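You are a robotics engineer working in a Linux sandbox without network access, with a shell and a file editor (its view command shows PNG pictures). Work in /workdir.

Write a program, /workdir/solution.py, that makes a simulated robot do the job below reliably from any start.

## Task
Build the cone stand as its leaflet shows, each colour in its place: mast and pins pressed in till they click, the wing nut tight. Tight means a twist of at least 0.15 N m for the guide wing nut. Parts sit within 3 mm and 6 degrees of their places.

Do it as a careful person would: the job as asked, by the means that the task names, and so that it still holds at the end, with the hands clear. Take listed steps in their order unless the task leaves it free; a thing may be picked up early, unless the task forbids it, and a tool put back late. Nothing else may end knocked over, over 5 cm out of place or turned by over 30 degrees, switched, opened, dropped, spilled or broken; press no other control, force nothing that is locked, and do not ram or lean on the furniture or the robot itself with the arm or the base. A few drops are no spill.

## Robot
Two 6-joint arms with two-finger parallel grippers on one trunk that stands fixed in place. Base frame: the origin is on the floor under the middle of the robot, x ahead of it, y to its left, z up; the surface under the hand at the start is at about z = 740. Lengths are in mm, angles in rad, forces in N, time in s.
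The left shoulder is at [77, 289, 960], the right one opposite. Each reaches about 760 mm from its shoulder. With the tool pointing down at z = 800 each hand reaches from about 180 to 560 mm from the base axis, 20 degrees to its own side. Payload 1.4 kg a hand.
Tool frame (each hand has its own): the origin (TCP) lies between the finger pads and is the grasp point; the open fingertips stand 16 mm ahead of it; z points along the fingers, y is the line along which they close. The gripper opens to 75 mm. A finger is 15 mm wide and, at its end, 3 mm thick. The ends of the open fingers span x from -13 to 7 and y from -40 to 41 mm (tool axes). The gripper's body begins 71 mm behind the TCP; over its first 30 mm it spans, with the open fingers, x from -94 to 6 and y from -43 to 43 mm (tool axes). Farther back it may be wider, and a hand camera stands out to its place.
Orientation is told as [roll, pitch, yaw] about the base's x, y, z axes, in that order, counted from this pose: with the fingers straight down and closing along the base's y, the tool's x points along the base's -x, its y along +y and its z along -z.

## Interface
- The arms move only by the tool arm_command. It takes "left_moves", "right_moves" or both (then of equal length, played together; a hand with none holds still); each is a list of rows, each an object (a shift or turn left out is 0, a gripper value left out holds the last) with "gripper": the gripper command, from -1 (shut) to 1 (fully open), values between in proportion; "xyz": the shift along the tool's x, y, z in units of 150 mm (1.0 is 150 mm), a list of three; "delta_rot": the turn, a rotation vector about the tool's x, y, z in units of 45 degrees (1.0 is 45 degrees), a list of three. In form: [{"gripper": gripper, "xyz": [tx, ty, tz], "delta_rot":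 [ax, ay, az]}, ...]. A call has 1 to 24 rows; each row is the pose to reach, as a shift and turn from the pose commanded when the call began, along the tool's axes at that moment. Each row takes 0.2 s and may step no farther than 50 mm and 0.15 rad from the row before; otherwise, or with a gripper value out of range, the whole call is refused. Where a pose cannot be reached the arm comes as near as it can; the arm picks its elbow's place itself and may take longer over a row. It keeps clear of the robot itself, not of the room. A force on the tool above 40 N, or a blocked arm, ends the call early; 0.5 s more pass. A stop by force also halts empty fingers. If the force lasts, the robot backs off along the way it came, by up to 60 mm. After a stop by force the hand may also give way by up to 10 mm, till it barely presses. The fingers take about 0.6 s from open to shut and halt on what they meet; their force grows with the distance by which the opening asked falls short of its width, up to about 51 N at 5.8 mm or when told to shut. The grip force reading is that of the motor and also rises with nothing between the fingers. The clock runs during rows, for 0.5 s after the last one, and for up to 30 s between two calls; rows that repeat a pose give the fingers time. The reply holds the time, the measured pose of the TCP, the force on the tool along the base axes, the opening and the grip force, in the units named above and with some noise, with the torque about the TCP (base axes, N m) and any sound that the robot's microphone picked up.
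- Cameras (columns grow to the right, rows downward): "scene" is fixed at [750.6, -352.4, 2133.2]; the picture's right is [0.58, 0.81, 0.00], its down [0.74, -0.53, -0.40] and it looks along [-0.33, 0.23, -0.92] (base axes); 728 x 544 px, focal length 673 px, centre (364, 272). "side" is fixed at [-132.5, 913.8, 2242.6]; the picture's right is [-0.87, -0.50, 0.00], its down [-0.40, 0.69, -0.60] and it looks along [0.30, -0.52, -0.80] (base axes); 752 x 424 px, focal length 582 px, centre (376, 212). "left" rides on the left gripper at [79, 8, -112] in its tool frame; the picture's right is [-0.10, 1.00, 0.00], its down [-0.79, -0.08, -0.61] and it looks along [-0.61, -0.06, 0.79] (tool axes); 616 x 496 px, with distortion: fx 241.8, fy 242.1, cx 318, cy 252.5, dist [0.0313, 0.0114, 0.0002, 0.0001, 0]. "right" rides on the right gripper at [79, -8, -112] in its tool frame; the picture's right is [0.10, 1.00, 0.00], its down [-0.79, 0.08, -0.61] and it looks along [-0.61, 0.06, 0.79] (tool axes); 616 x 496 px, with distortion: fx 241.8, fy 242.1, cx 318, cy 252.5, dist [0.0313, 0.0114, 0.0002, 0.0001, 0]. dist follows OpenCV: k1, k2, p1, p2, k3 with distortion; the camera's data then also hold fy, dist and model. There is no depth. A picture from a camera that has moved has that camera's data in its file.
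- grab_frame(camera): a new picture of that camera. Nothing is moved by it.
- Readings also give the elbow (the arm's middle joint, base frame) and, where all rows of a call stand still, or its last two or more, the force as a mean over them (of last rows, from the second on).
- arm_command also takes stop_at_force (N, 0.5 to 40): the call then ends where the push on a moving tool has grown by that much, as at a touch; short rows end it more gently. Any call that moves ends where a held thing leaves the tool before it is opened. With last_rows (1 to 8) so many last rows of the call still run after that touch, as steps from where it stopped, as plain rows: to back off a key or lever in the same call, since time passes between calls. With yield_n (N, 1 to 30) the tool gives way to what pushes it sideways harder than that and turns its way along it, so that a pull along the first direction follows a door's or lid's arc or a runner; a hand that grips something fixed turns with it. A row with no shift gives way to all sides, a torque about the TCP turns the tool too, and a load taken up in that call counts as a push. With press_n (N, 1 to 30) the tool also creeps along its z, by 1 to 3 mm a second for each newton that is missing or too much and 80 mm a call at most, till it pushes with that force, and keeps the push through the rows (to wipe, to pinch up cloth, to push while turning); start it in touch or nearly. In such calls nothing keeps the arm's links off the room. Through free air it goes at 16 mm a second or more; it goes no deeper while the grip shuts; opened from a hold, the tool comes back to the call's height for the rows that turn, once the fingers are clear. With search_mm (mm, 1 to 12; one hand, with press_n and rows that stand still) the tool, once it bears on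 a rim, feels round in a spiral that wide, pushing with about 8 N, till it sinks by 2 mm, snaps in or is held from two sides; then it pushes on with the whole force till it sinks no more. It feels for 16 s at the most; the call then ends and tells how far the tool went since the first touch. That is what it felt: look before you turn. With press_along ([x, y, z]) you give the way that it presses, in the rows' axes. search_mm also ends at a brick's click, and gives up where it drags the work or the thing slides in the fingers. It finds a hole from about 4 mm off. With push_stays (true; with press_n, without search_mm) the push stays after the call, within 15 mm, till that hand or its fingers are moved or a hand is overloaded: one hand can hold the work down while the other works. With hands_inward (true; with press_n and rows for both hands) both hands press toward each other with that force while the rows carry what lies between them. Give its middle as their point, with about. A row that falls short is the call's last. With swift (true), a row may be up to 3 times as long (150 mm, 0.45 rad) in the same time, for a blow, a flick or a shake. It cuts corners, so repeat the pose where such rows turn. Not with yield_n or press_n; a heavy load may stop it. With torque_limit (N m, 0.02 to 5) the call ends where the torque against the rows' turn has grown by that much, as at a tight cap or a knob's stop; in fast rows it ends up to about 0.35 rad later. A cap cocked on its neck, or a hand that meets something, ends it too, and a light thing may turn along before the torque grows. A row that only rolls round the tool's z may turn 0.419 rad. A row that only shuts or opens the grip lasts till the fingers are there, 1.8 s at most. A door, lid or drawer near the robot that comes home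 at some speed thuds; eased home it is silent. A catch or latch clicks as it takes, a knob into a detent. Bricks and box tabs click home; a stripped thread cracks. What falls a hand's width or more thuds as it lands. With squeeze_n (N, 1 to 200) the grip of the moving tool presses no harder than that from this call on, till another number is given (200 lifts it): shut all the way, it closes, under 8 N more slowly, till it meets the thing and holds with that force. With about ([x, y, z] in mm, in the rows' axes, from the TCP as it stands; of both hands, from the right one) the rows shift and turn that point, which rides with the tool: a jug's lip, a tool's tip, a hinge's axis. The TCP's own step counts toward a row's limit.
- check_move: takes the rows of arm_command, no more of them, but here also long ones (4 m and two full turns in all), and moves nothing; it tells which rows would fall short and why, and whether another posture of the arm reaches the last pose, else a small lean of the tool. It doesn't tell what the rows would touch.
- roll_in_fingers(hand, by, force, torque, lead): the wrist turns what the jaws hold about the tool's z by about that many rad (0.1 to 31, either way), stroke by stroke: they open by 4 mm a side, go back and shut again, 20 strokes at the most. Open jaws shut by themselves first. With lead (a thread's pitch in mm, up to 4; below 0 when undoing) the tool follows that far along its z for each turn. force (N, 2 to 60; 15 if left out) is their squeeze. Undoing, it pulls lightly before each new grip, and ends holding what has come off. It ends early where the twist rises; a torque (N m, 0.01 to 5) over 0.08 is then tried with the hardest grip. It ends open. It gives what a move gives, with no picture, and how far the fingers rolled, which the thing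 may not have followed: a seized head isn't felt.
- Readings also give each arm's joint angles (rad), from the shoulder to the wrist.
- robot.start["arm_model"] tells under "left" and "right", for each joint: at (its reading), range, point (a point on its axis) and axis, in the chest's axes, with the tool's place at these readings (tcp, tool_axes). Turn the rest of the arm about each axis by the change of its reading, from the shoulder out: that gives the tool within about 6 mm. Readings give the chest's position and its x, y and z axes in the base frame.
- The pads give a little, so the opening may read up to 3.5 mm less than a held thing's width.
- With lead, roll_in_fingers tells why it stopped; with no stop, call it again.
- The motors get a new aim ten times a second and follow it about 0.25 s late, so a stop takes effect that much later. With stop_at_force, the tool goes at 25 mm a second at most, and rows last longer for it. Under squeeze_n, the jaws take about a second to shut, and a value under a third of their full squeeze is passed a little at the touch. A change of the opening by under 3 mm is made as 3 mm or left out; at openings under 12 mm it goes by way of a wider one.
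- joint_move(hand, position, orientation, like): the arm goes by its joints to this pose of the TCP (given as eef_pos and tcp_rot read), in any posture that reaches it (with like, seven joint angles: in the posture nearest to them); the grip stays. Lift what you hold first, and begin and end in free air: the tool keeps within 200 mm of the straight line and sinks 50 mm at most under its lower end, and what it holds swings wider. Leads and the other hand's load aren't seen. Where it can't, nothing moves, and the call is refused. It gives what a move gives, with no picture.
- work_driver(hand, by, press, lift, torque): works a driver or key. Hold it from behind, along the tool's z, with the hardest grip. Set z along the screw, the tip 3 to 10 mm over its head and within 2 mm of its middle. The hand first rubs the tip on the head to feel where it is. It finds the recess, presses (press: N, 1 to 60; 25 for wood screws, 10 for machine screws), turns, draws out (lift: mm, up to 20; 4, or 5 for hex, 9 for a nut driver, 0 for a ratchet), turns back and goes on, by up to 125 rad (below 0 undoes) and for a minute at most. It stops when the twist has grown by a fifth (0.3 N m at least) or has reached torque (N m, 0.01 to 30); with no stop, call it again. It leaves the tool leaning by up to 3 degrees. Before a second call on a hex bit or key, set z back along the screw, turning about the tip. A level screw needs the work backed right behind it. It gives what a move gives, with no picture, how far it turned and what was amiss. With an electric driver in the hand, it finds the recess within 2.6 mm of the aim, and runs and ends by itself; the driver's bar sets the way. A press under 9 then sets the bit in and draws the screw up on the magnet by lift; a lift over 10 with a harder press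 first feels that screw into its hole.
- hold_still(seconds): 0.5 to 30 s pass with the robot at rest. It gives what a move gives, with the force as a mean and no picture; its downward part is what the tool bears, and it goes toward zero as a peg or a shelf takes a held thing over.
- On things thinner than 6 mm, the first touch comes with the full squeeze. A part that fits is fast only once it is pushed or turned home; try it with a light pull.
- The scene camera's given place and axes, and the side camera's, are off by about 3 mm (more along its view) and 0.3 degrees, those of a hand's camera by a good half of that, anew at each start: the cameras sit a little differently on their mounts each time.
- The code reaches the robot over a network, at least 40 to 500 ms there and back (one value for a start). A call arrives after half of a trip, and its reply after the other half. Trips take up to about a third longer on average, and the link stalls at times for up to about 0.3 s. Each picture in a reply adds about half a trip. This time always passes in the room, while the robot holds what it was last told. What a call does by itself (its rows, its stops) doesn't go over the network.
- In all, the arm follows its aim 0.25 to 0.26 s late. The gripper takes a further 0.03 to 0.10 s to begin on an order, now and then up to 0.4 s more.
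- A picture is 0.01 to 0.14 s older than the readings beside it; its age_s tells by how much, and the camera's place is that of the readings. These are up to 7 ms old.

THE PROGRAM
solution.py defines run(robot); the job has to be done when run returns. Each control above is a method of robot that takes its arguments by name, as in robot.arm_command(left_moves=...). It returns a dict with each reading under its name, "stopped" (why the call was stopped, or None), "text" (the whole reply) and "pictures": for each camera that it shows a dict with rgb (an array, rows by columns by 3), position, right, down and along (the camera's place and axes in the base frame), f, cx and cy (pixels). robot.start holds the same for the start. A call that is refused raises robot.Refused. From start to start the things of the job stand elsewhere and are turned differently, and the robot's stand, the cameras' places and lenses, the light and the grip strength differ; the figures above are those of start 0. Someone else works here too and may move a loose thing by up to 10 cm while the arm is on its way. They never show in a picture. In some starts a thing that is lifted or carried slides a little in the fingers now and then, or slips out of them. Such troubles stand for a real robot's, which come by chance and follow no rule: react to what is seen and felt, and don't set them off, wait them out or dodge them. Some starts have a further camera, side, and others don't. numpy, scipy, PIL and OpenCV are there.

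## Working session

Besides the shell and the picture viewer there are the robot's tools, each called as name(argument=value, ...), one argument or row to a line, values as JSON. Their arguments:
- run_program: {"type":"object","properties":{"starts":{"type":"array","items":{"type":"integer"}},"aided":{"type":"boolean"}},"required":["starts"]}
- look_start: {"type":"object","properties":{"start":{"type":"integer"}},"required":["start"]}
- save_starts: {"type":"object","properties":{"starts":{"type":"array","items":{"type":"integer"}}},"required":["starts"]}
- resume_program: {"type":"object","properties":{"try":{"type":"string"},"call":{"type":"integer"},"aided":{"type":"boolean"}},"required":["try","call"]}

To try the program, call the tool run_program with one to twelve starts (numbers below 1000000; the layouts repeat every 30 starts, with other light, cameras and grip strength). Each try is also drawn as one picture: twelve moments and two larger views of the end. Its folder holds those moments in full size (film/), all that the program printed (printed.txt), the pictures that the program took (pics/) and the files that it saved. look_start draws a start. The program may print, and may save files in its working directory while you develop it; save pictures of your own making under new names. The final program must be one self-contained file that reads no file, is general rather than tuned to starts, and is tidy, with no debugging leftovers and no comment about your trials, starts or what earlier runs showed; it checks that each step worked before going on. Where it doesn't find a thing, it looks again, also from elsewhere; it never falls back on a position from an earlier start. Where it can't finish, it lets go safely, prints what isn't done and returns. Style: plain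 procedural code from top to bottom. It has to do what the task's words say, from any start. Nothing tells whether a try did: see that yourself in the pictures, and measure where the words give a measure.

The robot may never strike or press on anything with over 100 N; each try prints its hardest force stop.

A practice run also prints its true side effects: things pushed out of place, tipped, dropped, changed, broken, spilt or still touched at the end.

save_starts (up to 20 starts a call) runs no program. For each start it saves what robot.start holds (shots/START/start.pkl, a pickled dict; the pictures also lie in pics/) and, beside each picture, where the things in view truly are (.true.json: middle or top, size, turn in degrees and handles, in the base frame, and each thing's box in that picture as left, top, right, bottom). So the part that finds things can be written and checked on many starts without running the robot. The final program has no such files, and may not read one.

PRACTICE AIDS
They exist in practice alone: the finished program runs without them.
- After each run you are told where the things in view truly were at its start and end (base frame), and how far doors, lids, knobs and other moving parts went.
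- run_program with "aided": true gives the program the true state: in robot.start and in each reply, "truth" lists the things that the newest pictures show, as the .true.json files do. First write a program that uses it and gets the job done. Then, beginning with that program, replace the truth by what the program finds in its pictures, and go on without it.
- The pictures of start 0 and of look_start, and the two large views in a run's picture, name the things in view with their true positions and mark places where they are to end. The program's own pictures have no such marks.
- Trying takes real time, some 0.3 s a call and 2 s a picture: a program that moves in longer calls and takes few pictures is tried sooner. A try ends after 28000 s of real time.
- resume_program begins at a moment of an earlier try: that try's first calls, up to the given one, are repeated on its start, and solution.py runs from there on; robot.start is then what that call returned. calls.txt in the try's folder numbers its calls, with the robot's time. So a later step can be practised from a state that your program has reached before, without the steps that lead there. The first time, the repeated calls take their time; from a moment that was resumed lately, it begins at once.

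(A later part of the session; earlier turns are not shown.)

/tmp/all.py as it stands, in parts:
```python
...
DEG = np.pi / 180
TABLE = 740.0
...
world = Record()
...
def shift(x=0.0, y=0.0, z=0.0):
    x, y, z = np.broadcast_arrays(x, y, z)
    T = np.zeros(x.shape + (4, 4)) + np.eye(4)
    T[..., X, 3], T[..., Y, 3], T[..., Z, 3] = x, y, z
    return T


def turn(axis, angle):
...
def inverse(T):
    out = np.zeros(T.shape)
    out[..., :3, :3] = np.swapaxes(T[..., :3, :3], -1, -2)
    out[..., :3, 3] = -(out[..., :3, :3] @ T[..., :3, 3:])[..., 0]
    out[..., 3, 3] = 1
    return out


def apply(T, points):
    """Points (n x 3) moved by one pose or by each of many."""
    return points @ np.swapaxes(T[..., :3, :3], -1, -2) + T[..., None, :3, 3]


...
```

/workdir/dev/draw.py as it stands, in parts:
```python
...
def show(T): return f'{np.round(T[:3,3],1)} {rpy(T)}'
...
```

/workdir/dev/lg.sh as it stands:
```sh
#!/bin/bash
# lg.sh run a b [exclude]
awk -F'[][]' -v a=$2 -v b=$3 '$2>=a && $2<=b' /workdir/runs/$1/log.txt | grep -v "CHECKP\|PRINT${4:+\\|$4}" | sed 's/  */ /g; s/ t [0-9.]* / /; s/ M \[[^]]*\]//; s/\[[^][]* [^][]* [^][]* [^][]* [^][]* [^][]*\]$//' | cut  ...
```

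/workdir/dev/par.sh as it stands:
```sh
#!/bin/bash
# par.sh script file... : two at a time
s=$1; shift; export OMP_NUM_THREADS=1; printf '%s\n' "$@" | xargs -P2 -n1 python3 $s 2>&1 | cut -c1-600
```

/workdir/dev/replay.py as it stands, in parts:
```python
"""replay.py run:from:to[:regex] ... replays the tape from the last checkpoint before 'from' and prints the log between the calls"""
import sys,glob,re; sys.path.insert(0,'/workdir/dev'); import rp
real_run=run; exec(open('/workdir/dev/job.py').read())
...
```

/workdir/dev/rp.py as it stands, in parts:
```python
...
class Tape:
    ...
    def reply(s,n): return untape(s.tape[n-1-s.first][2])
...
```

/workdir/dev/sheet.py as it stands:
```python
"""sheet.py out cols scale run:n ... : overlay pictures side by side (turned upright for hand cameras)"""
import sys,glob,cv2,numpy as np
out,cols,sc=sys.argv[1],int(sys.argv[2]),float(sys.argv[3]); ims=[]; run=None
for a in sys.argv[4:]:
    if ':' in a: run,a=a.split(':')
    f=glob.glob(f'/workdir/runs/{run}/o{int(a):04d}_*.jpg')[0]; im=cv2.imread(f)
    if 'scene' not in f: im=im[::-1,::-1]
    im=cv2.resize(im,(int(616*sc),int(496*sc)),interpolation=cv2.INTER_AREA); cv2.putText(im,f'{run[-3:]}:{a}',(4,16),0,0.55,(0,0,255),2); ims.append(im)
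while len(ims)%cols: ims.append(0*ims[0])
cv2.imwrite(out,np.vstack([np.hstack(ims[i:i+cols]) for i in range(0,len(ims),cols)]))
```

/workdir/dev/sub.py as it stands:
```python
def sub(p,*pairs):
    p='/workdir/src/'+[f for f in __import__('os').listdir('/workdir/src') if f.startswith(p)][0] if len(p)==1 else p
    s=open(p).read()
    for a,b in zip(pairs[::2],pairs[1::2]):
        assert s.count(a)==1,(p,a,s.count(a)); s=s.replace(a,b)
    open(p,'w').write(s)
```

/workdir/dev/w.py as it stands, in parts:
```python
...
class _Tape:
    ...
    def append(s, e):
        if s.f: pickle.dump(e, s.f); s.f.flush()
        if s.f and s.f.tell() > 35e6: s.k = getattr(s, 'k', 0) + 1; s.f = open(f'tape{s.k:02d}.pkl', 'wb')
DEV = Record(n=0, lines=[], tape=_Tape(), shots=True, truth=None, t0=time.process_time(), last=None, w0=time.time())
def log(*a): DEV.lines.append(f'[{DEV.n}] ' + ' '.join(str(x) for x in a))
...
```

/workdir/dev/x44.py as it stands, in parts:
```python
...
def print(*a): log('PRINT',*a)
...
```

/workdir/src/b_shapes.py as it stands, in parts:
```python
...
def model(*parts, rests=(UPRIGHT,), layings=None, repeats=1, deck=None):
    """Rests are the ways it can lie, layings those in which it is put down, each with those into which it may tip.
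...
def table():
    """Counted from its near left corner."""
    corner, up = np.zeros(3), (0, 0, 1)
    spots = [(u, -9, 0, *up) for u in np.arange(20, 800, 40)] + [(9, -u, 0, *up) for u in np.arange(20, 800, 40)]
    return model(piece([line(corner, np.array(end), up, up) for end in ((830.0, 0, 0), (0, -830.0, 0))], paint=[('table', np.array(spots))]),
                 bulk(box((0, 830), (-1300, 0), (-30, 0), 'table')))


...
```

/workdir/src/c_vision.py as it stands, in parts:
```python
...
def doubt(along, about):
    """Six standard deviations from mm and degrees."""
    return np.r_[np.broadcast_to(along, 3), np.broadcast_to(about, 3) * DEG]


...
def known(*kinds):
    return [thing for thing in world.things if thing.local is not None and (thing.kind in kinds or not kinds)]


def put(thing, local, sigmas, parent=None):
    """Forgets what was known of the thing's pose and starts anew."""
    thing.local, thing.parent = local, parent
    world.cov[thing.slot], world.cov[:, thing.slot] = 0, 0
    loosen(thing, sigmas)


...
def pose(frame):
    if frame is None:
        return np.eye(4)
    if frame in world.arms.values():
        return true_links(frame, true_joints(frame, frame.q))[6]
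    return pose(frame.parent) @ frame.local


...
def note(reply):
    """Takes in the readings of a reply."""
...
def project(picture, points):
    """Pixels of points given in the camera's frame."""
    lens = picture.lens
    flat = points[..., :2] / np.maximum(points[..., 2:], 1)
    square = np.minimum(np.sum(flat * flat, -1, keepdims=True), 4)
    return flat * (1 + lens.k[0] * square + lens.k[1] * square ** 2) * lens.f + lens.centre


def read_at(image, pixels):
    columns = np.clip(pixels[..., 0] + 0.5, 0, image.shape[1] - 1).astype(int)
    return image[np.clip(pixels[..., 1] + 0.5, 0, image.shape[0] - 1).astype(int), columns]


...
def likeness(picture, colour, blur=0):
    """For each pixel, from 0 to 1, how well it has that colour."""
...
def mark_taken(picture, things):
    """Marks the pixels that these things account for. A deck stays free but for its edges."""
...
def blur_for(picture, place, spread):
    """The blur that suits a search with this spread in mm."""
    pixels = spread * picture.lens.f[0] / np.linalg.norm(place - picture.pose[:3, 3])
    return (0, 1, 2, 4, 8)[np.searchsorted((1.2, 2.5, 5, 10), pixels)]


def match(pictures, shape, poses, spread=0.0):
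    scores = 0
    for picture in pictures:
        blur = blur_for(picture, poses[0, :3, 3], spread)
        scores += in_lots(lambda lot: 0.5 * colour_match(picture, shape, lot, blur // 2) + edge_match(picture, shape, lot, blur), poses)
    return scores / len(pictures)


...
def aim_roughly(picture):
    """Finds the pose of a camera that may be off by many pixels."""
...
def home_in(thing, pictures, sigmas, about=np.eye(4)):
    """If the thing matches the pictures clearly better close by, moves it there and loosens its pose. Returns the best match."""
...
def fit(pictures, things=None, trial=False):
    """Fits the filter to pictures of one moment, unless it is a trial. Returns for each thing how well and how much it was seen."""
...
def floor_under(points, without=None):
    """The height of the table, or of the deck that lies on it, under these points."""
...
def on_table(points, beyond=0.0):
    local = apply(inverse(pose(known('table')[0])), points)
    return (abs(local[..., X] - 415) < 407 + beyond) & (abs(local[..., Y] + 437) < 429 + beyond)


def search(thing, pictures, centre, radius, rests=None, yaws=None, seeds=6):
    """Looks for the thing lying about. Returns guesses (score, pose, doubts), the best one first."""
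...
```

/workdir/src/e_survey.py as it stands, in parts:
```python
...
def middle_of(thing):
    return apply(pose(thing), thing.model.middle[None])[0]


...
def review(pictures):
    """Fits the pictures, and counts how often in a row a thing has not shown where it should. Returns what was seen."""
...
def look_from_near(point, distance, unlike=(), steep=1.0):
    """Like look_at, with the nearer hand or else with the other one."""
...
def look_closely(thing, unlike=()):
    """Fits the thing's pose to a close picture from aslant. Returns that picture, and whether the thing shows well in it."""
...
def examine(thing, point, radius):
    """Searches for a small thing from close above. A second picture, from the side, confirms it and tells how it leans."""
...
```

```bash
cd /workdir; python3 - <<'E'
import re
for run,a,b in (('051_start170',43,291),('051_start198',340,500)):
    last=None;h=None
    for l in open(f'runs/{run}/log.txt'):
        m=re.match(r'\[(\d+)\]\s+(.*)',l)
        if not m or not a<=int(m.group(1))<=b: continue
        s=re.sub(' +',' ',m.group(2))
        if s[:2]=='l ': last=re.search(r'\[[^]]*\]',s).group(0)
        if s.startswith('in hand'): h=s[8:42]; new=True
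        if s.startswith('fit right'): print(m.group(1),'SIDE')
        if s.startswith('sink') and new: print(m.group(1),last,s,h); new=False
    print()
E
```

```text
55 [573.1, -46.1, 921.5] sink [-0.38 -1.6 35.74] [-1.2 -0.2 0.8] [-0.1 -1.4 -0.1] [
69 [572.6, -44.5, 920.1] sink [-0.33 0.14 34.02] [-1.2 -0.3 1.4] [-0.2 -1.8 -0.2] [
78 [570.9, -45.6, 919.8] sink [-0.83 -0.54 34.42] [-1.2 -0.3 1.6] [-0.3 -1.9 -0.2] [
88 [570.4, -46.5, 919.9] sink [-0.79 -1.88 34.64] [-1.3 -0.4 1.8] [-0.3 -2. -0.1] [1
101 [569.5, -43.5, 920.2] sink [-1.99 0.9 33.75] [-1.5 -0.4 2.2] [-0.3 -2. -0.1] [1
104 [571.7, -45.2, 919.8] sink [-0.57 -1.17 35.13] [-1.7 -0.4 2.3] [-0.4 -2. -0.2] [1
112 [572.1, -41.3, 919.7] sink [-1.13 2.6 34.48] [-1.8 -0.4 2.4] [-0.4 -2. -0.1] [1
121 [571.5, -45.3, 919.6] sink [ 0.38 -0.15 34.9 ] [-2. -0.4 2.6] [-0.4 -2. -0.1] [1.
131 [566.7, -44.2, 919.6] sink [-3.83 0.17 35.3 ] [-2.3 -0.4 2.9] [-0.5 -1.9 -0.2] [
140 [569.6, -46.5, 920.3] sink [-1.52 -2.29 35. ] [-2.5 -0.4 3. ] [-0.5 -1.9 -0.1] [
151 [568.3, -40.9, 919.7] sink [-2.44 2.92 34.3 ] [-2.6 -0.5 3. ] [-0.5 -1.8 -0.1] [
163 [568.2, -44.7, 920.1] sink [-2.71 -0.87 35.09] [-2.8 -0.5 3.1] [-0.6 -1.8 -0.1] [
175 [566.9, -41.7, 919.8] sink [-2.85 2.83 35.36] [-2.9 -0.5 3.2] [-0.6 -1.8 -0.1] [
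185 [571.3, -45.8, 920.1] sink [ 0.07 -3.14 35.6 ] [-3.3 -0.5 3.3] [-0.6 -1.6 -0.1] [
193 [572.1, -39.6, 919.5] sink [ 0.72 2.95 36.05] [-3.5 -0.5 3.3] [-0.6 -1.6 -0.1] [
205 [572.4, -45.4, 920.2] sink [ 1.65 -1.85 36.31] [-3.7 -0.5 3.4] [-0.6 -1.6 -0.1] [
217 [571.1, -42.7, 919.9] sink [ 1.46 2.4 35.98] [-3.9 -0.5 3.5] [-0.6 -1.5 -0.1] [
223 [572.5, -44.8, 920.1] sink [ 2.09 -0.24 36.42] [-4.1 -0.5 3.6] [-0.7 -1.4 -0. ] [
237 [571.7, -44.7, 919.8] sink [ 1.77 -2.18 37.1 ] [-4.8 -0.6 3.8] [-0.7 -1.2 -0. ] [
247 [572.0, -44.4, 919.9] sink [ 1.94 -1.98 37.44] [-5.2 -0.6 3.9] [-0.7 -1.1 -0. ] [
256 [569.1, -43.3, 920.0] sink [-0.93 -1.33 37.79] [-5.4 -0.6 4. ] [-0.7 -1. -0. ] [1
265 [569.5, -44.8, 919.9] sink [ 0.27 -2.69 37.71] [-5.6 -0.6 4.1] [-0.7 -1. -0. ] [1
273 SIDE
280 [570.5, -43.8, 902.0] sink [-5.72 1.96 19.33] [-5.6 -0.7 0.4] [-0.9 0.4 0.3] [1.

343 [404.0, -43.7, 875.9] sink [ 0.15 -0.14 78.96] [-0.2 0. 1.2] [-0.2 0.9 -0.1] [0.2
354 [402.7, -45.4, 875.7] sink [-0.92 -1.64 78.34] [-0.4 -0. 2. ] [-0.2 0.9 -0.2] [0.
360 [401.5, -43.8, 875.7] sink [-2.22 0.23 77.47] [-0.5 -0. 2.1] [-0.2 0.9 -0.2] [0.
369 [402.6, -47.4, 875.7] sink [-0.02 -3.02 78.1 ] [-0.5 0. 2.3] [-0.2 0.8 -0.2] [0.2
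378 [402.8, -43.5, 875.5] sink [-1.09 -0.32 77.44] [-0.6 0. 2.5] [-0.2 0.8 -0.2] [0.2
386 [402.9, -43.8, 875.4] sink [-0.64 0.02 77.07] [-0.6 0. 2.6] [-0.2 0.7 -0.1] [0.2
392 [403.4, -41.4, 876.0] sink [-0.09 2.37 77.47] [-0.6 0. 2.6] [-0.2 0.7 -0.1] [0.2
400 [403.1, -42.9, 875.8] sink [ 0.11 1.11 77.11] [-0.6 0. 2.7] [-0.1 0.6 -0.1] [0.2
408 [398.5, -45.0, 875.7] sink [-4.09 -0.02 77.57] [-0.7 0. 2.7] [-0.1 0.6 -0.1] [0.2
417 [403.2, -48.7, 876.4] sink [ 0.55 -4.27 77.75] [-0.7 0. 2.7] [-0.1 0.6 -0.1] [0.2
427 [400.8, -42.6, 875.7] sink [-1.41 2.2 77.4 ] [-0.7 0. 2.7] [-0.1 0.7 -0.1] [0.2
435 [399.4, -46.8, 875.4] sink [-3.02 -1.94 76.86] [-0.7 0. 2.7] [-0.1 0.8 -0.1] [0.2
443 [399.4, -42.4, 875.3] sink [-3.85 1.47 77.12] [-0.7 0.1 2.7] [-0.1 0.9 -0.1] [0.
454 [403.4, -46.8, 875.7] sink [ 0.09 -2.73 77.42] [-0.8 0.1 2.7] [-0.1 0.9 -0.1] [0.
461 [403.5, -39.8, 875.9] sink [-0.17 3.25 77.32] [-0.7 0. 2.7] [-0.2 1. -0.1] [0.21
470 [406.3, -45.2, 875.9] sink [ 1.75 -2.52 77.41] [-0.8 0. 2.7] [-0.2 1.1 -0.1] [0.2
478 [404.4, -40.6, 875.6] sink [ 0.61 2.67 77.02] [-0.8 0. 2.6] [-0.2 1.1 -0.1] [0.2
488 [404.9, -45.1, 875.6] sink [ 1.48 -1.38 77.48] [-0.8 0.1 2.6] [-0.1 1.2 -0.1] [0.
```

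```bash
cd /workdir; R=051_start198; W=130 dev/lg.sh $R 640 656 'off \[|home|load' | cut -c1-130; python3 dev/sheet.py /tmp/s.png 2 1.1 $R:342 $R:404; 
```

```text
[640] l 2 [404.3, -39.9, 880.5] F [-0.2, 1.5, -0.7] w 15.7 27.1
[641] l 3 [406.7, -40.8, 875.6] F [1.1, -0.9, 3.3] w 15.7 26.9
[641] sink [ 2.2 1.64 77.47]
[642] l 3 [406.2, -41.3, 875.5] F [-2.4, 3.3, 2.0] w 15.7 27.3
[643] l 3 [405.8, -41.7, 875.4] F [-0.2, -0.6, 1.9] w 15.7 26.9
[643] sink [ 1.98 1.21 77.32]
[644] l 3 [406.5, -41.7, 882.2] F [-3.7, 5.6, -1.3] w 15.7 27.4
[645] fit left dish:0.83/94
[645] in hand [-1. 0.1 2.4] [-0.1 2.8 -0.1] 
[645] off [ 1.38 -0.33 0.02]
[646] l 2 [405.2, -41.9, 882.7] F [3.0, -4.6, 0.0] w 15.7 27.0
[646] off [0.72 0.46 0.2 ]
[647] l 2 [405.1, -42.6, 882.3] F [3.0, -4.5, 0.3] w 15.7 27.5
[647] off [ 1.04 -0.04 0.12]
[648] l 2 [404.2, -42.7, 882.3] F [4.4, -4.8, 0.5] w 15.7 27.0
[648] off [ 0.12 0.02 -0.12]
[649] l 4 [403.5, -43.9, 877.1] F [-0.7, 0.7, -0.1] w 15.7 27.3
[650] l 3 [402.3, -44.0, 875.6] F [-2.2, 5.4, 1.8] w 15.7 27.3
[650] sink [-0.71 0.06 77.62]
[651] l 3 [404.7, -44.4, 875.4] F [0.0, 0.0, 2.7] w 15.7 27.7
[652] l 3 [404.2, -44.5, 875.2] F [-2.0, 4.5, 1.7] w 15.7 27.0
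[652] sink [ 0.92 -0.89 77.21]
[653] l 4 [404.8, -42.6, 886.2] F [-2.2, 3.1, -2.0] w 15.7 27.3
[653] TROUBLE the dish does not go into its place 
[654] l 15 [364.2, -53.2, 916.3] F [-4.3, 6.8, -1.1] w 0.0 7.5 stopped in row 5 (left hand): the held thing left the tool; the com
[654] TROUBLE the dish has left the fingers 
[655] fit scene 
[655] HUNT dish
[656] l 20 [420.7, 398.8, 1063.2] F [4.6, 0.5, 3.1] w 0.0 8.2
```

View /tmp/s.png

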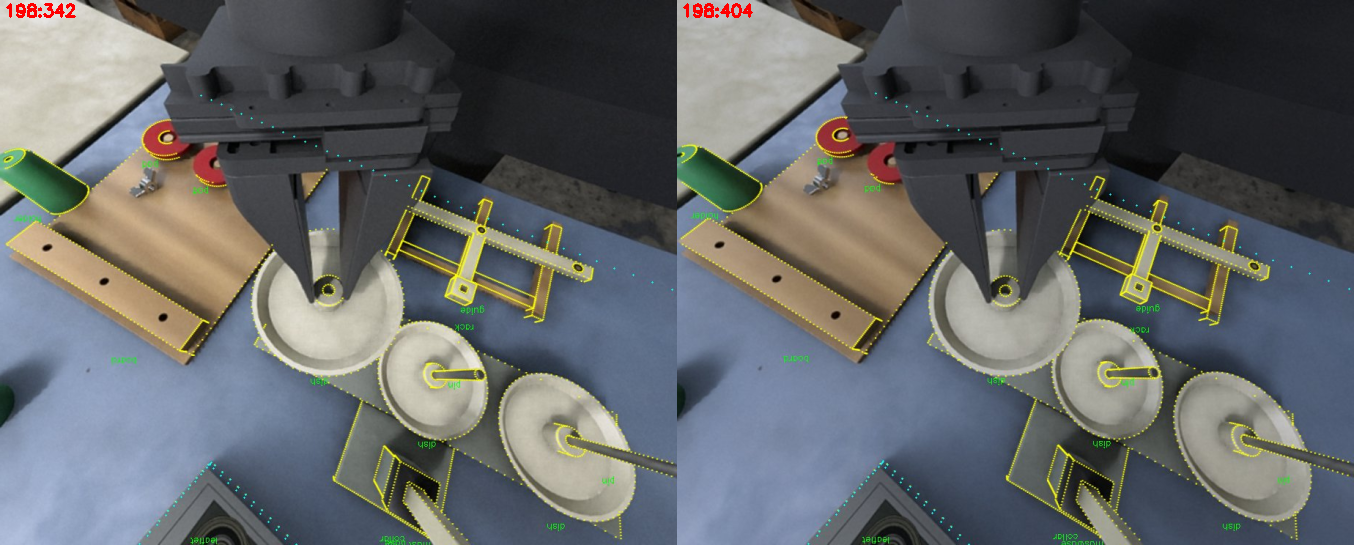

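```bash
cd /workdir; python3 - <<'E'
import ast
s=open('src/c_vision.py').read(); L=s.split('\n')
for n in ast.parse(s).body:
    if isinstance(n,ast.FunctionDef) and n.name in('climb','likeness','blur_for','set_up','add_thing','in_sight','settle_guess'): print('\n'.join(L[n.lineno-1:n.end_lineno]),'\n')
E
grep -n "def step_pose" -A8 src/a_geometry.py; sed -n 1,22p src/a_geometry.py
```

```text
def add_thing(kind, local=None, sigmas=np.zeros(6), parent=None):
    """Something with a shape. It has no pose till it is found."""
    thing = add_frame(local, sigmas, parent, kind=kind, model=MODELS[kind], built=False, last_seen=None, perch=None, misses=0, caught=False)
    world.things.append(thing)
    return thing 

def set_up(robot):
    world.__dict__.update(robot=robot, cov=np.zeros((0, 0)), frames=[], things=[], arms={}, cameras={},
                          random=np.random.default_rng(0), variety=0.0, shyness=0.0, clicks=0, slip=None)
    for hand in SIDE:
        arm = Record(hand=hand, q=np.delete(robot.start[hand + '_joint angles'], 2), slack=np.zeros(6),
                     lead=np.zeros(6), droop=np.zeros(6), errors=ARM_GUESS.copy(), slot=reserve(ARM_DOUBT.ravel()),
                     load=None, grip_point=np.zeros(3))
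        arm.shoulder = add_frame(shift(*SHOULDER[hand]) @ turn(Y, -0.9 * DEG), doubt((10, 6, 3), (0.3, 0.5, 0.3)))
        arm.tool = add_frame(shift(-1.1, 0, 2.1), doubt(0.7, (0.2, 0.3, 0.4)), arm)
        arm.fingers = [Record(model=MODELS['finger'], kind='finger') for _ in range(2)]
        world.arms[hand] = arm
    note(robot.start)
    for name, data in robot.start['pictures'].items():
        if name in SIDE:
            arm = world.arms[name]
            mount = inverse(links(name, arm.q, shift(*SHOULDER[name]))[6]) @ given_pose(data)
            world.cameras[name] = add_frame(inverse(arm.tool.local) @ mount, doubt((1.5, 1.5, 3), 0.2), arm.tool, gain=None, mount=mount)
            assume(arm.tool, None, links(name, arm.q, shift(*SHOULDER[name]))[6], doubt((5, 6, 5), 90))
        else:
            world.cameras[name] = add_frame(given_pose(data), doubt(3.0, 0.25), gain=None)
    add_thing('trunk', np.eye(4)) 

def in_sight(picture, points, pixels):
    """Inside the picture and not behind the robot."""
    return (points[..., Z] > 25) & (points[..., Z] < read_at(picture.depth, pixels)) 

def likeness(picture, colour, blur=0):
    """For each pixel, from 0 to 1, how well it has that colour."""
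    if (colour, blur) not in picture.maps:
        if blur:
            alike = cv2.GaussianBlur(likeness(picture, colour), (0, 0), blur)
        elif colour.startswith('not '):
            alike = 1 - likeness(picture, colour[4:])
        elif colour == 'chrome':
            alike = likeness(picture, 'steel')
        elif colour == 'steel':
            alike = oddness(picture)
        else:
            mean, spread = np.array(COLOURS[colour], np.float32)
            alike = 1 / (1 + (np.sum(np.square((picture.tints - mean) / spread), -1) / 6) ** 3)
        picture.maps[colour, blur] = alike
    return picture.maps[colour, blur] 

def blur_for(picture, place, spread):
    """The blur that suits a search with this spread in mm."""
    pixels = spread * picture.lens.f[0] / np.linalg.norm(place - picture.pose[:3, 3])
    return (0, 1, 2, 4, 8)[np.searchsorted((1.2, 2.5, 5, 10), pixels)] 

def climb(score, spread, rounds=6, count=120):
    """The step, drawn ever more narrowly from this spread (a matrix), that scores best."""
    best = np.zeros(len(spread))
    for scale in np.geomspace(1, 0.06, rounds):
        steps = best + scale * world.random.normal(size=(count, spread.shape[1])) @ spread.T
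        steps[0] = best
        scores = score(steps, scale)
        order = np.argsort(-scores)
        best = steps[order[:1 if scale < 0.07 else 4]].mean(0)
    return best, scores[order[0]] 

def settle_guess(thing, pictures, T, rest, height, pitch):
    """Refines a guess. A thing may lean where it lies at the edge of a deck."""
    shape = thing.model
    middle = shift(*apply(T, shape.middle[None])[0])
    around = floor_under(apply(T, shape.skin[None] + 4 * round_about(4)[:, None]), thing)
    leans = np.ptp(around) > 0 and not shape.deck and thing.kind not in ('mast', *ROUGH)
    spread = doubt((0.7 * pitch, 0.7 * pitch, 0), (10 * leans, 10 * leans, np.clip(50 * pitch / shape.radius, 2, 12)))

    def poses(steps):
        return laid_down(thing, middle @ step_pose(steps) @ inverse(middle) @ T)

    def score(steps, scale):
        tried = poses(steps)
        centres = apply(tried, shape.middle[None])[:, 0]
        propped = np.maximum(centres[:, Z] - height - floor_under(centres, thing), 0) * leans
        unusual = 0.1 * (rest is not shape.rests[0] and thing.kind != 'nut')
        return match(pictures, shape, tried, 0.7 * pitch * scale) - unusual - 0.005 * propped - 0.08 * np.hypot(steps[:, 3], steps[:, 4])

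    step, best = climb(score, np.diag(spread), rounds=12 if leans else 6)
    tilted = np.hypot(step[3], step[4]) > 5 * DEG
    step[3:5] *= tilted
    T = poses(step[None])[0]
    lean = 6 if tilted else 3 if leans or thing.kind == 'nut' else 0.15
    sigmas = doubt((2, 2, 0.1 + lean / 4), (lean, lean, np.clip(150 / shape.radius, 1, 6)))
    return best, T, np.concatenate([np.sqrt(T[:3, :3].T ** 2 @ half ** 2) for half in (sigmas[:3], sigmas[3:])]) 

73:def step_pose(step):
74-    """The pose for a shift and a rotation vector."""
75-    T = shift(step[..., 0], step[..., 1], step[..., 2])
76-    T[..., :3, :3] = Rotation.from_rotvec(step[..., 3:]).as_matrix()
77-    return T
78-
79-
80-def pose_step(T):
81-    return np.concatenate([T[..., :3, 3], Rotation.from_matrix(T[..., :3, :3]).as_rotvec()], -1)
"""Builds the cone stand: mast, collar, pins, dishes, pads, holders, cones, guide, washer and wing nut.

Every part has a small model of its edges. Pictures are fitted to these models in one filter, which also learns
how far each arm truly lies from its readings. Lengths are in mm, angles in rad, poses are 4 x 4 matrices.
"""
import re

import cv2
import numpy as np
from scipy.sparse.csgraph import dijkstra
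from scipy.spatial import cKDTree
from scipy.spatial.transform import Rotation

X, Y, Z = 0, 1, 2
DEG = np.pi / 180
TABLE = 740.0
SIDE = {'left': 1.0, 'right': -1.0}
SHOULDER = {'left': (60.0, 300.0, 960.0), 'right': (60.0, -300.0, 960.0)}
OTHER = {'left': 'right', 'right': 'left'}
JOINT_LOW = np.array([-2.583, -1.535, 0.035, -1.535, 0.035, -2.059])
JOINT_HIGH = np.array([3.019, 2.059, 3.054, 1.535, 3.106, 2.059])
```

```bash
cd /workdir; python3 - <<'E'
import sys; sys.path.insert(0,'dev')
from sub import sub
sub('e','''def hunt(thing, everywhere):
    """Finds a lost thing: on its perch, at the likeliest spots in a picture from above, or else by going over the table."""
''','''def spots_on_stand(centre, reach):
    """Random spots round the centre, within so far of what is built."""
    stand = np.vstack([apply(pose(thing), thing.model.skin) for thing in known() if thing.built or thing is world.base])
    spots = centre + world.random.uniform(-80, 80, (150000, 3))
    return spots[(spots[:, Z] > floor_under(spots)) & np.isfinite(cKDTree(stand).query(spots, distance_upper_bound=reach)[0])]


def find_aslant(thing, pictures, spots):
    """Tries the thing, tilted any way, at those of the spots that have its colour in all the pictures."""
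    shape, hints = thing.model, 0
    for twin in known(thing.kind):
        spots = spots[np.linalg.norm(spots - middle_of(twin), axis=1) > 1.5 * shape.radius]
    for picture in pictures:
        alike = likeness(picture, next(iter(shape.paint)), blur_for(picture, spots[0], shape.radius / 3))
        hints = hints + read_at(alike, project(picture, apply(inverse(picture.pose), spots)))
        mark_taken(picture, ())
    spots = np.repeat(spots[np.argsort(-hints)[:int(12 * shape.radius)]], 60, 0)
    yaws, tilts, rolls = world.random.uniform(0, (360, 100, 360), (len(spots), 3)).T * DEG
    tried = shift(*spots.T) @ turn(Z, yaws) @ turn(X, tilts) @ turn(Z, rolls) @ shift(*-shape.middle)
    guesses = []
    for T in tried[np.argsort(-match(pictures, shape, tried, 3))[:6]]:
        put(thing, T, doubt(1, 3))
        guesses.append((home_in(thing, pictures, doubt(3, 12), shift(*shape.middle)), thing.local))
    score, T = max(guesses, key=lambda guess: guess[0])
    put(thing, T, doubt(1, 3))
    log('ASLANT %.2f' % score, show(T))
    return score > 0.3 and fit(pictures[-1:], [thing]).get(thing, (0, 0))[0] > 0.5


def examine_stand(thing, centre):
    """Searches, from two sides, for a thing that lies on the stand or leans against it. A third picture confirms it."""
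    thing.local, pictures = None, []
    spots = spots_on_stand(centre, thing.model.radius)
    for steep in (0.9, 0.6) if len(spots) > 500 else ():
        pictures += filter(None, [look_from_near(spots.mean(0), 190, [picture.direction for picture in pictures], steep)])
        review(pictures[-1:])
    thing.caught = (len(pictures) == 2 and find_aslant(thing, pictures, spots)
                    and look_closely(thing, [picture.direction for picture in pictures])[1])
    thing.local = thing.local if thing.caught else None
    return thing.caught


def hunt(thing, everywhere):
    """Finds a lost thing: on its perch, at the likeliest spots in a picture from above, on the stand, or else by going over the table."""
''',
'''    sweep = np.vstack([(*centre[:2], TABLE), sweep[np.argsort(np.linalg.norm(sweep - centre, axis=1))]])
    sweep = sweep[on_table(sweep)][:None if everywhere else 1]
    found = any(examine(thing, *where) for where in [(spot, 35) for spot in spots] + [(spot, 90) for spot in sweep])
''','''    sweep = np.vstack([(*centre[:2], TABLE), sweep[np.argsort(np.linalg.norm(sweep - centre, axis=1))]])
    sweep = sweep[on_table(sweep)]
    heights = np.arange(TABLE + 70, centre[Z] + 50, 140) if thing.model.radius < 50 else ()
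    found = (any(examine(thing, spot, 35) for spot in spots) or examine(thing, sweep[0], 90)
             or any(examine_stand(thing, np.r_[centre[:2], z]) for z in heights)
             or everywhere and any(examine(thing, spot, 90) for spot in sweep[1:]))
''')
E
cat > dev/t_aslant.py <<'E'
import sys,time; sys.path.insert(0,'/workdir/dev'); import rp
for a in sys.argv[1:]:
    r,c,kind,z,ns=a.split(':'); t=ck(f'/workdir/runs/{r}/ck_{int(c):04d}.bin'); DEV.shots=False
    thing=next(x for x in world.things if x.kind==kind and x.local is None); pics=[]
    for n in map(int,ns.split(',')):
        note(t.reply(n-1)); p=t.picture(n); aim_roughly(p); fit([p]); pics.append(p)
    t0=time.time(); spots=spots_on_stand(np.r_[thing.last_seen[:2],float(z)],thing.model.radius)
    ok=find_aslant(thing,pics,spots); print(a,len(spots),ok,'%.1fs'%(time.time()-t0),[l[:120] for l in DEV.lines[-2:]]); DEV.lines.clear()
E
dev/par.sh dev/t_aslant.py 051_start161:383:pad:810:381,383 051_start161:383:pad:810:399,383 051_start161:505:pad:810:503,505 051_start171:891:washer:950:886,889 051_start171:891:washer:950:889,891 051_start171:891:washer:810:889,899 051_start179:986:washer:950:984,986 051_start170:981:nut:810:1001,1009  051_start170:981:nut:950:985,1009
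```

```text
051_start161:383:pad:810:381,383 56580 False 1.6s ['[383] ASLANT 0.45 [372.6  81.5 787.5] [ 66.3  -1.5 -52.5]', '[383]   fit left pad:0.34/90']
051_start161:383:pad:810:399,383 56561 True 1.7s ['[383] ASLANT 0.71 [387.4  79.6 798.9] [ 48.3  66.6 -84.9]', '[383]   fit left pad:0.74/103']
051_start171:891:washer:950:886,889 9776 True 0.5s ['[891] ASLANT 0.79 [563.1 123.5 961.9] [-79.3  86.5 -79.4]', '[891]   fit left wash:0.79/8']
051_start161:505:pad:810:503,505 56180 False 1.6s ['[505] ASLANT 0.56 [440.8  92.8 740.6] [-61.7  23.2 -26.7]', '[505]   fit left ']
051_start171:891:washer:950:889,891 9780 True 0.5s ['[891] ASLANT 1.13 [555.2 125.3 969.4] [-106.9   46.4 -117.8]', '[891]   fit left wash:0.90/16']
051_start171:891:washer:810:889,899 26473 True 0.5s ['[891] ASLANT 0.54 [510.4 190.6 816.6] [ -82.9  -34.1 -163.6]', '[891]   fit left wash:0.78/17']
051_start179:986:washer:950:984,986 9259 True 0.5s ['[986] ASLANT 0.55 [ 533.1 -107.7  964.2] [-92.6 -54.2  15.2]', '[986]   fit right wash:0.91/10']
051_start170:981:nut:810:1001,1009 54857 True 1.5s ['[981] ASLANT 0.30 [502.  -23.3 857.9] [ -13.9    8.6 -100. ]', '[981]   fit right nut:0.56/48']
051_start170:981:nut:950:985,1009 27860 False 1.5s ['[981] ASLANT 0.30 [592.4 -25.9 925.2] [  22.9    4.5 -150.3]', '[981]   fit right nut:0.39/50']
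```

```bash
cd /workdir; python3 dev/sheet.py /tmp/s.png 3 0.8 051_start171:889 051_start171:891 051_start161:383 051_start161:503 051_start161:505 051_start179:984; python3 - <<'E'
import ast
s=open('/workdir/src/c_vision.py').read(); L=s.split('\n')
for n in ast.parse(s).body:
    if isinstance(n,ast.FunctionDef) and n.name in('edge_match','hidden_by'): print('\n'.join(L[n.lineno-1:n.end_lineno]),'\n')
E
```

```text
def hidden_by(thing, eyes, points, shrink):
    """Which lines of sight pass through the thing. The cameras come so close to the trunk that it gets a margin."""
    T, shrink = inverse(pose(thing)), -12 if thing.kind == 'trunk' else shrink
    eyes, rays = apply(T, eyes + 0 * points), (points - eyes) @ T[:3, :3].T
    shape = thing.model
    nearest = np.clip(np.sum(rays * (shape.middle - eyes), 1) / np.sum(rays * rays, 1), 0, 1)
    close = np.linalg.norm(eyes + rays * nearest[:, None] - shape.middle, axis=1) < shape.radius
    toward = rays[close] @ shape.planes[:, :3].T
    meets = (shape.planes[:, 3] - shrink - eyes[close] @ shape.planes[:, :3].T) / np.where(abs(toward) < 1e-9, 1e-9, toward)
    enters = np.maximum.reduceat(np.where(toward < 0, meets, 0), shape.firsts, 1)
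    leaves = np.minimum.reduceat(np.where(toward > -1e-9, meets, 1), shape.firsts, 1)
    close[close] = (np.maximum(enters, 0) < np.minimum(leaves, 1)).any(1)
    return close 

def edge_match(picture, shape, poses, blur=0):
    """For each pose, up to 1, whether the shape's edges are there."""
    views = inverse(picture.pose) @ poses
    samples, facing = outline(shape, inverse(views)[:, :3, 3], 1 + len(shape.edges) // 160)
    points = apply(views, samples[..., :3])
    pixels = project(picture, points)
    along = project(picture, apply(views, samples[..., :3] + samples[..., 3:])) - pixels
    length = np.linalg.norm(along, axis=-1) + 1e-6
    edge = read_at(grain(picture, blur), pixels)
    agrees = (edge[..., 0] * (along[..., 1] ** 2 - along[..., 0] ** 2) - 2 * edge[..., 1] * along[..., 0] * along[..., 1])
    weight = facing * np.sqrt(length)
    counts = weight * in_sight(picture, points, pixels) * ~read_at(picture.taken, pixels)
    return np.sum(counts * np.clip(agrees / length ** 2, -0.3, 1), 1) / (weight.sum(1) + 1e-6) 
```

View /tmp/s.png

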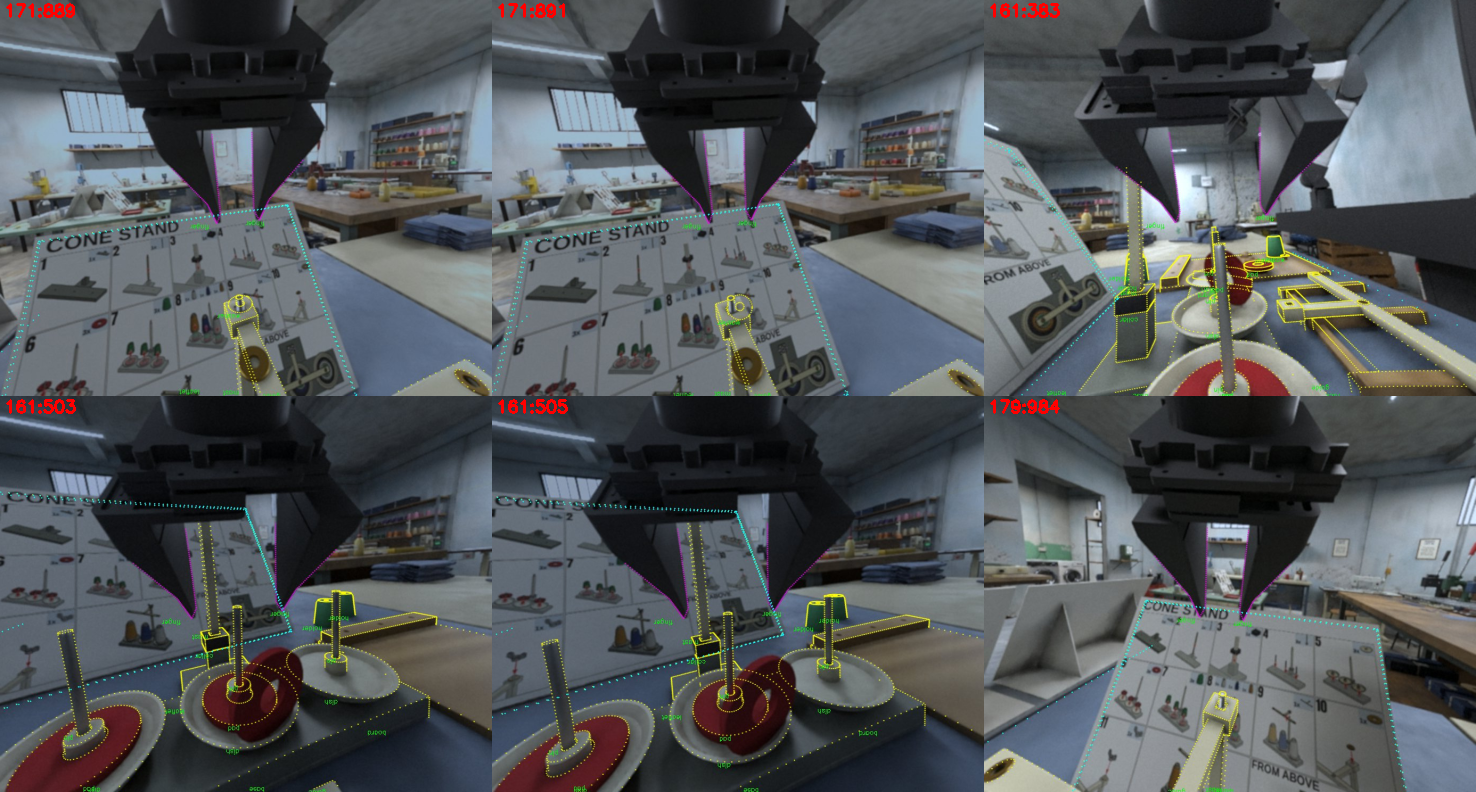

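```bash
cd /workdir; wc -l src/*.py; diff -r src old/src_051 | head -300
```

```text
   163 src/a_geometry.py
   257 src/b_shapes.py
   733 src/c_vision.py
   309 src/d_motion.py
   316 src/e_survey.py
   228 src/f_grasp.py
   535 src/g_job.py
   230 src/h_nut.py
    52 src/i_run.py
  2823 total
diff -r src/e_survey.py old/src_051/e_survey.py
164,205d163
< def spots_on_stand(centre, reach):
<     """Random spots round the centre, within so far of what is built."""
<     stand = np.vstack([apply(pose(thing), thing.model.skin) for thing in known() if thing.built or thing is world.base])
<     spots = centre + world.random.uniform(-80, 80, (150000, 3))
<     return spots[(spots[:, Z] > floor_under(spots)) & np.isfinite(cKDTree(stand).query(spots, distance_upper_bound=reach)[0])]
< 
< 
< def find_aslant(thing, pictures, spots):
<     """Tries the thing, tilted any way, at those of the spots that have its colour in all the pictures."""
<     shape, hints = thing.model, 0
<     for twin in known(thing.kind):
<         spots = spots[np.linalg.norm(spots - middle_of(twin), axis=1) > 1.5 * shape.radius]
<     for picture in pictures:
<         alike = likeness(picture, next(iter(shape.paint)), blur_for(picture, spots[0], shape.radius / 3))
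<         hints = hints + read_at(alike, project(picture, apply(inverse(picture.pose), spots)))
<         mark_taken(picture, ())
<     spots = np.repeat(spots[np.argsort(-hints)[:int(12 * shape.radius)]], 60, 0)
<     yaws, tilts, rolls = world.random.uniform(0, (360, 100, 360), (len(spots), 3)).T * DEG
<     tried = shift(*spots.T) @ turn(Z, yaws) @ turn(X, tilts) @ turn(Z, rolls) @ shift(*-shape.middle)
<     guesses = []
<     for T in tried[np.argsort(-match(pictures, shape, tried, 3))[:6]]:
<         put(thing, T, doubt(1, 3))
<         guesses.append((home_in(thing, pictures, doubt(3, 12), shift(*shape.middle)), thing.local))
<     score, T = max(guesses, key=lambda guess: guess[0])
<     put(thing, T, doubt(1, 3))
<     log('ASLANT %.2f' % score, show(T))
<     return score > 0.3 and fit(pictures[-1:], [thing]).get(thing, (0, 0))[0] > 0.5
< 
< 
< def examine_stand(thing, centre):
<     """Searches, from two sides, for a thing that lies on the stand or leans against it. A third picture confirms it."""
<     thing.local, pictures = None, []
<     spots = spots_on_stand(centre, thing.model.radius)
<     for steep in (0.9, 0.6) if len(spots) > 500 else ():
<         pictures += filter(None, [look_from_near(spots.mean(0), 190, [picture.direction for picture in pictures], steep)])
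<         review(pictures[-1:])
<     thing.caught = (len(pictures) == 2 and find_aslant(thing, pictures, spots)
<                     and look_closely(thing, [picture.direction for picture in pictures])[1])
<     thing.local = thing.local if thing.caught else None
<     return thing.caught
< 
< 
207c165
<     """Finds a lost thing: on its perch, at the likeliest spots in a picture from above, on the stand, or else by going over the table."""
---
>     """Finds a lost thing: on its perch, at the likeliest spots in a picture from above, or else by going over the table."""
234,238c192,193
<     sweep = sweep[on_table(sweep)]
<     heights = np.arange(TABLE + 70, centre[Z] + 50, 140) if thing.model.radius < 50 else ()
<     found = (any(examine(thing, spot, 35) for spot in spots) or examine(thing, sweep[0], 90)
<              or any(examine_stand(thing, np.r_[centre[:2], z]) for z in heights)
<              or everywhere and any(examine(thing, spot, 90) for spot in sweep[1:]))
---
>     sweep = sweep[on_table(sweep)][:None if everywhere else 1]
>     found = any(examine(thing, *where) for where in [(spot, 35) for spot in spots] + [(spot, 90) for spot in sweep])
diff -r src/g_job.py old/src_051/g_job.py
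17,22d16
< def plumb(arm):
<     """The turn between the fingers that makes the tool's z point down."""
<     up = pose(arm.tool)[Z]
<     return turn(Y, np.arctan2(-up[X], -up[Z]))
< 
< 
24,26c18,20
<     """Follows a load that has slid between the fingers, most likely straight down, or has swung about the line between their tips."""
<     thing, pivot = arm.load, shift(*arm.grip_point) @ plumb(arm)
<     across, down = np.mgrid[-24:25:2, -24:35:1.5].reshape(2, -1)
---
>     """Follows a load that has slid far between the fingers, or has swung about the line between their tips."""
>     thing, pivot = arm.load, shift(*arm.grip_point)
>     x, z = np.mgrid[-24:25:2, -24:25:2].reshape(2, -1)
28,29c22,23
<     tried = pivot @ np.vstack([shift(across, 0, down), turn(Y, angles)]) @ inverse(pivot) @ thing.local
<     handicaps = np.r_[np.minimum(abs(down) / 50, 0.08) + np.minimum(abs(across) / 40, 0.22), 0.14 + 0 * angles]
---
>     tried = np.vstack([shift(x, 0, z), pivot @ turn(Y, angles) @ inverse(pivot)]) @ thing.local
>     handicaps = np.r_[np.minimum(np.hypot(x, z) / 50, 0.08), 0.14 + 0 * angles]
54c48
<         home_in(thing, pictures, doubt((1, 0.3, 3), (1.5 * rocking, 5, 1.5 * rocking)), gripped @ shift(*arm.grip_point) @ plumb(arm))
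---
>         home_in(thing, pictures, doubt((3, 0.3, 3), (rocking, 5, 2 * rocking)), gripped)
```

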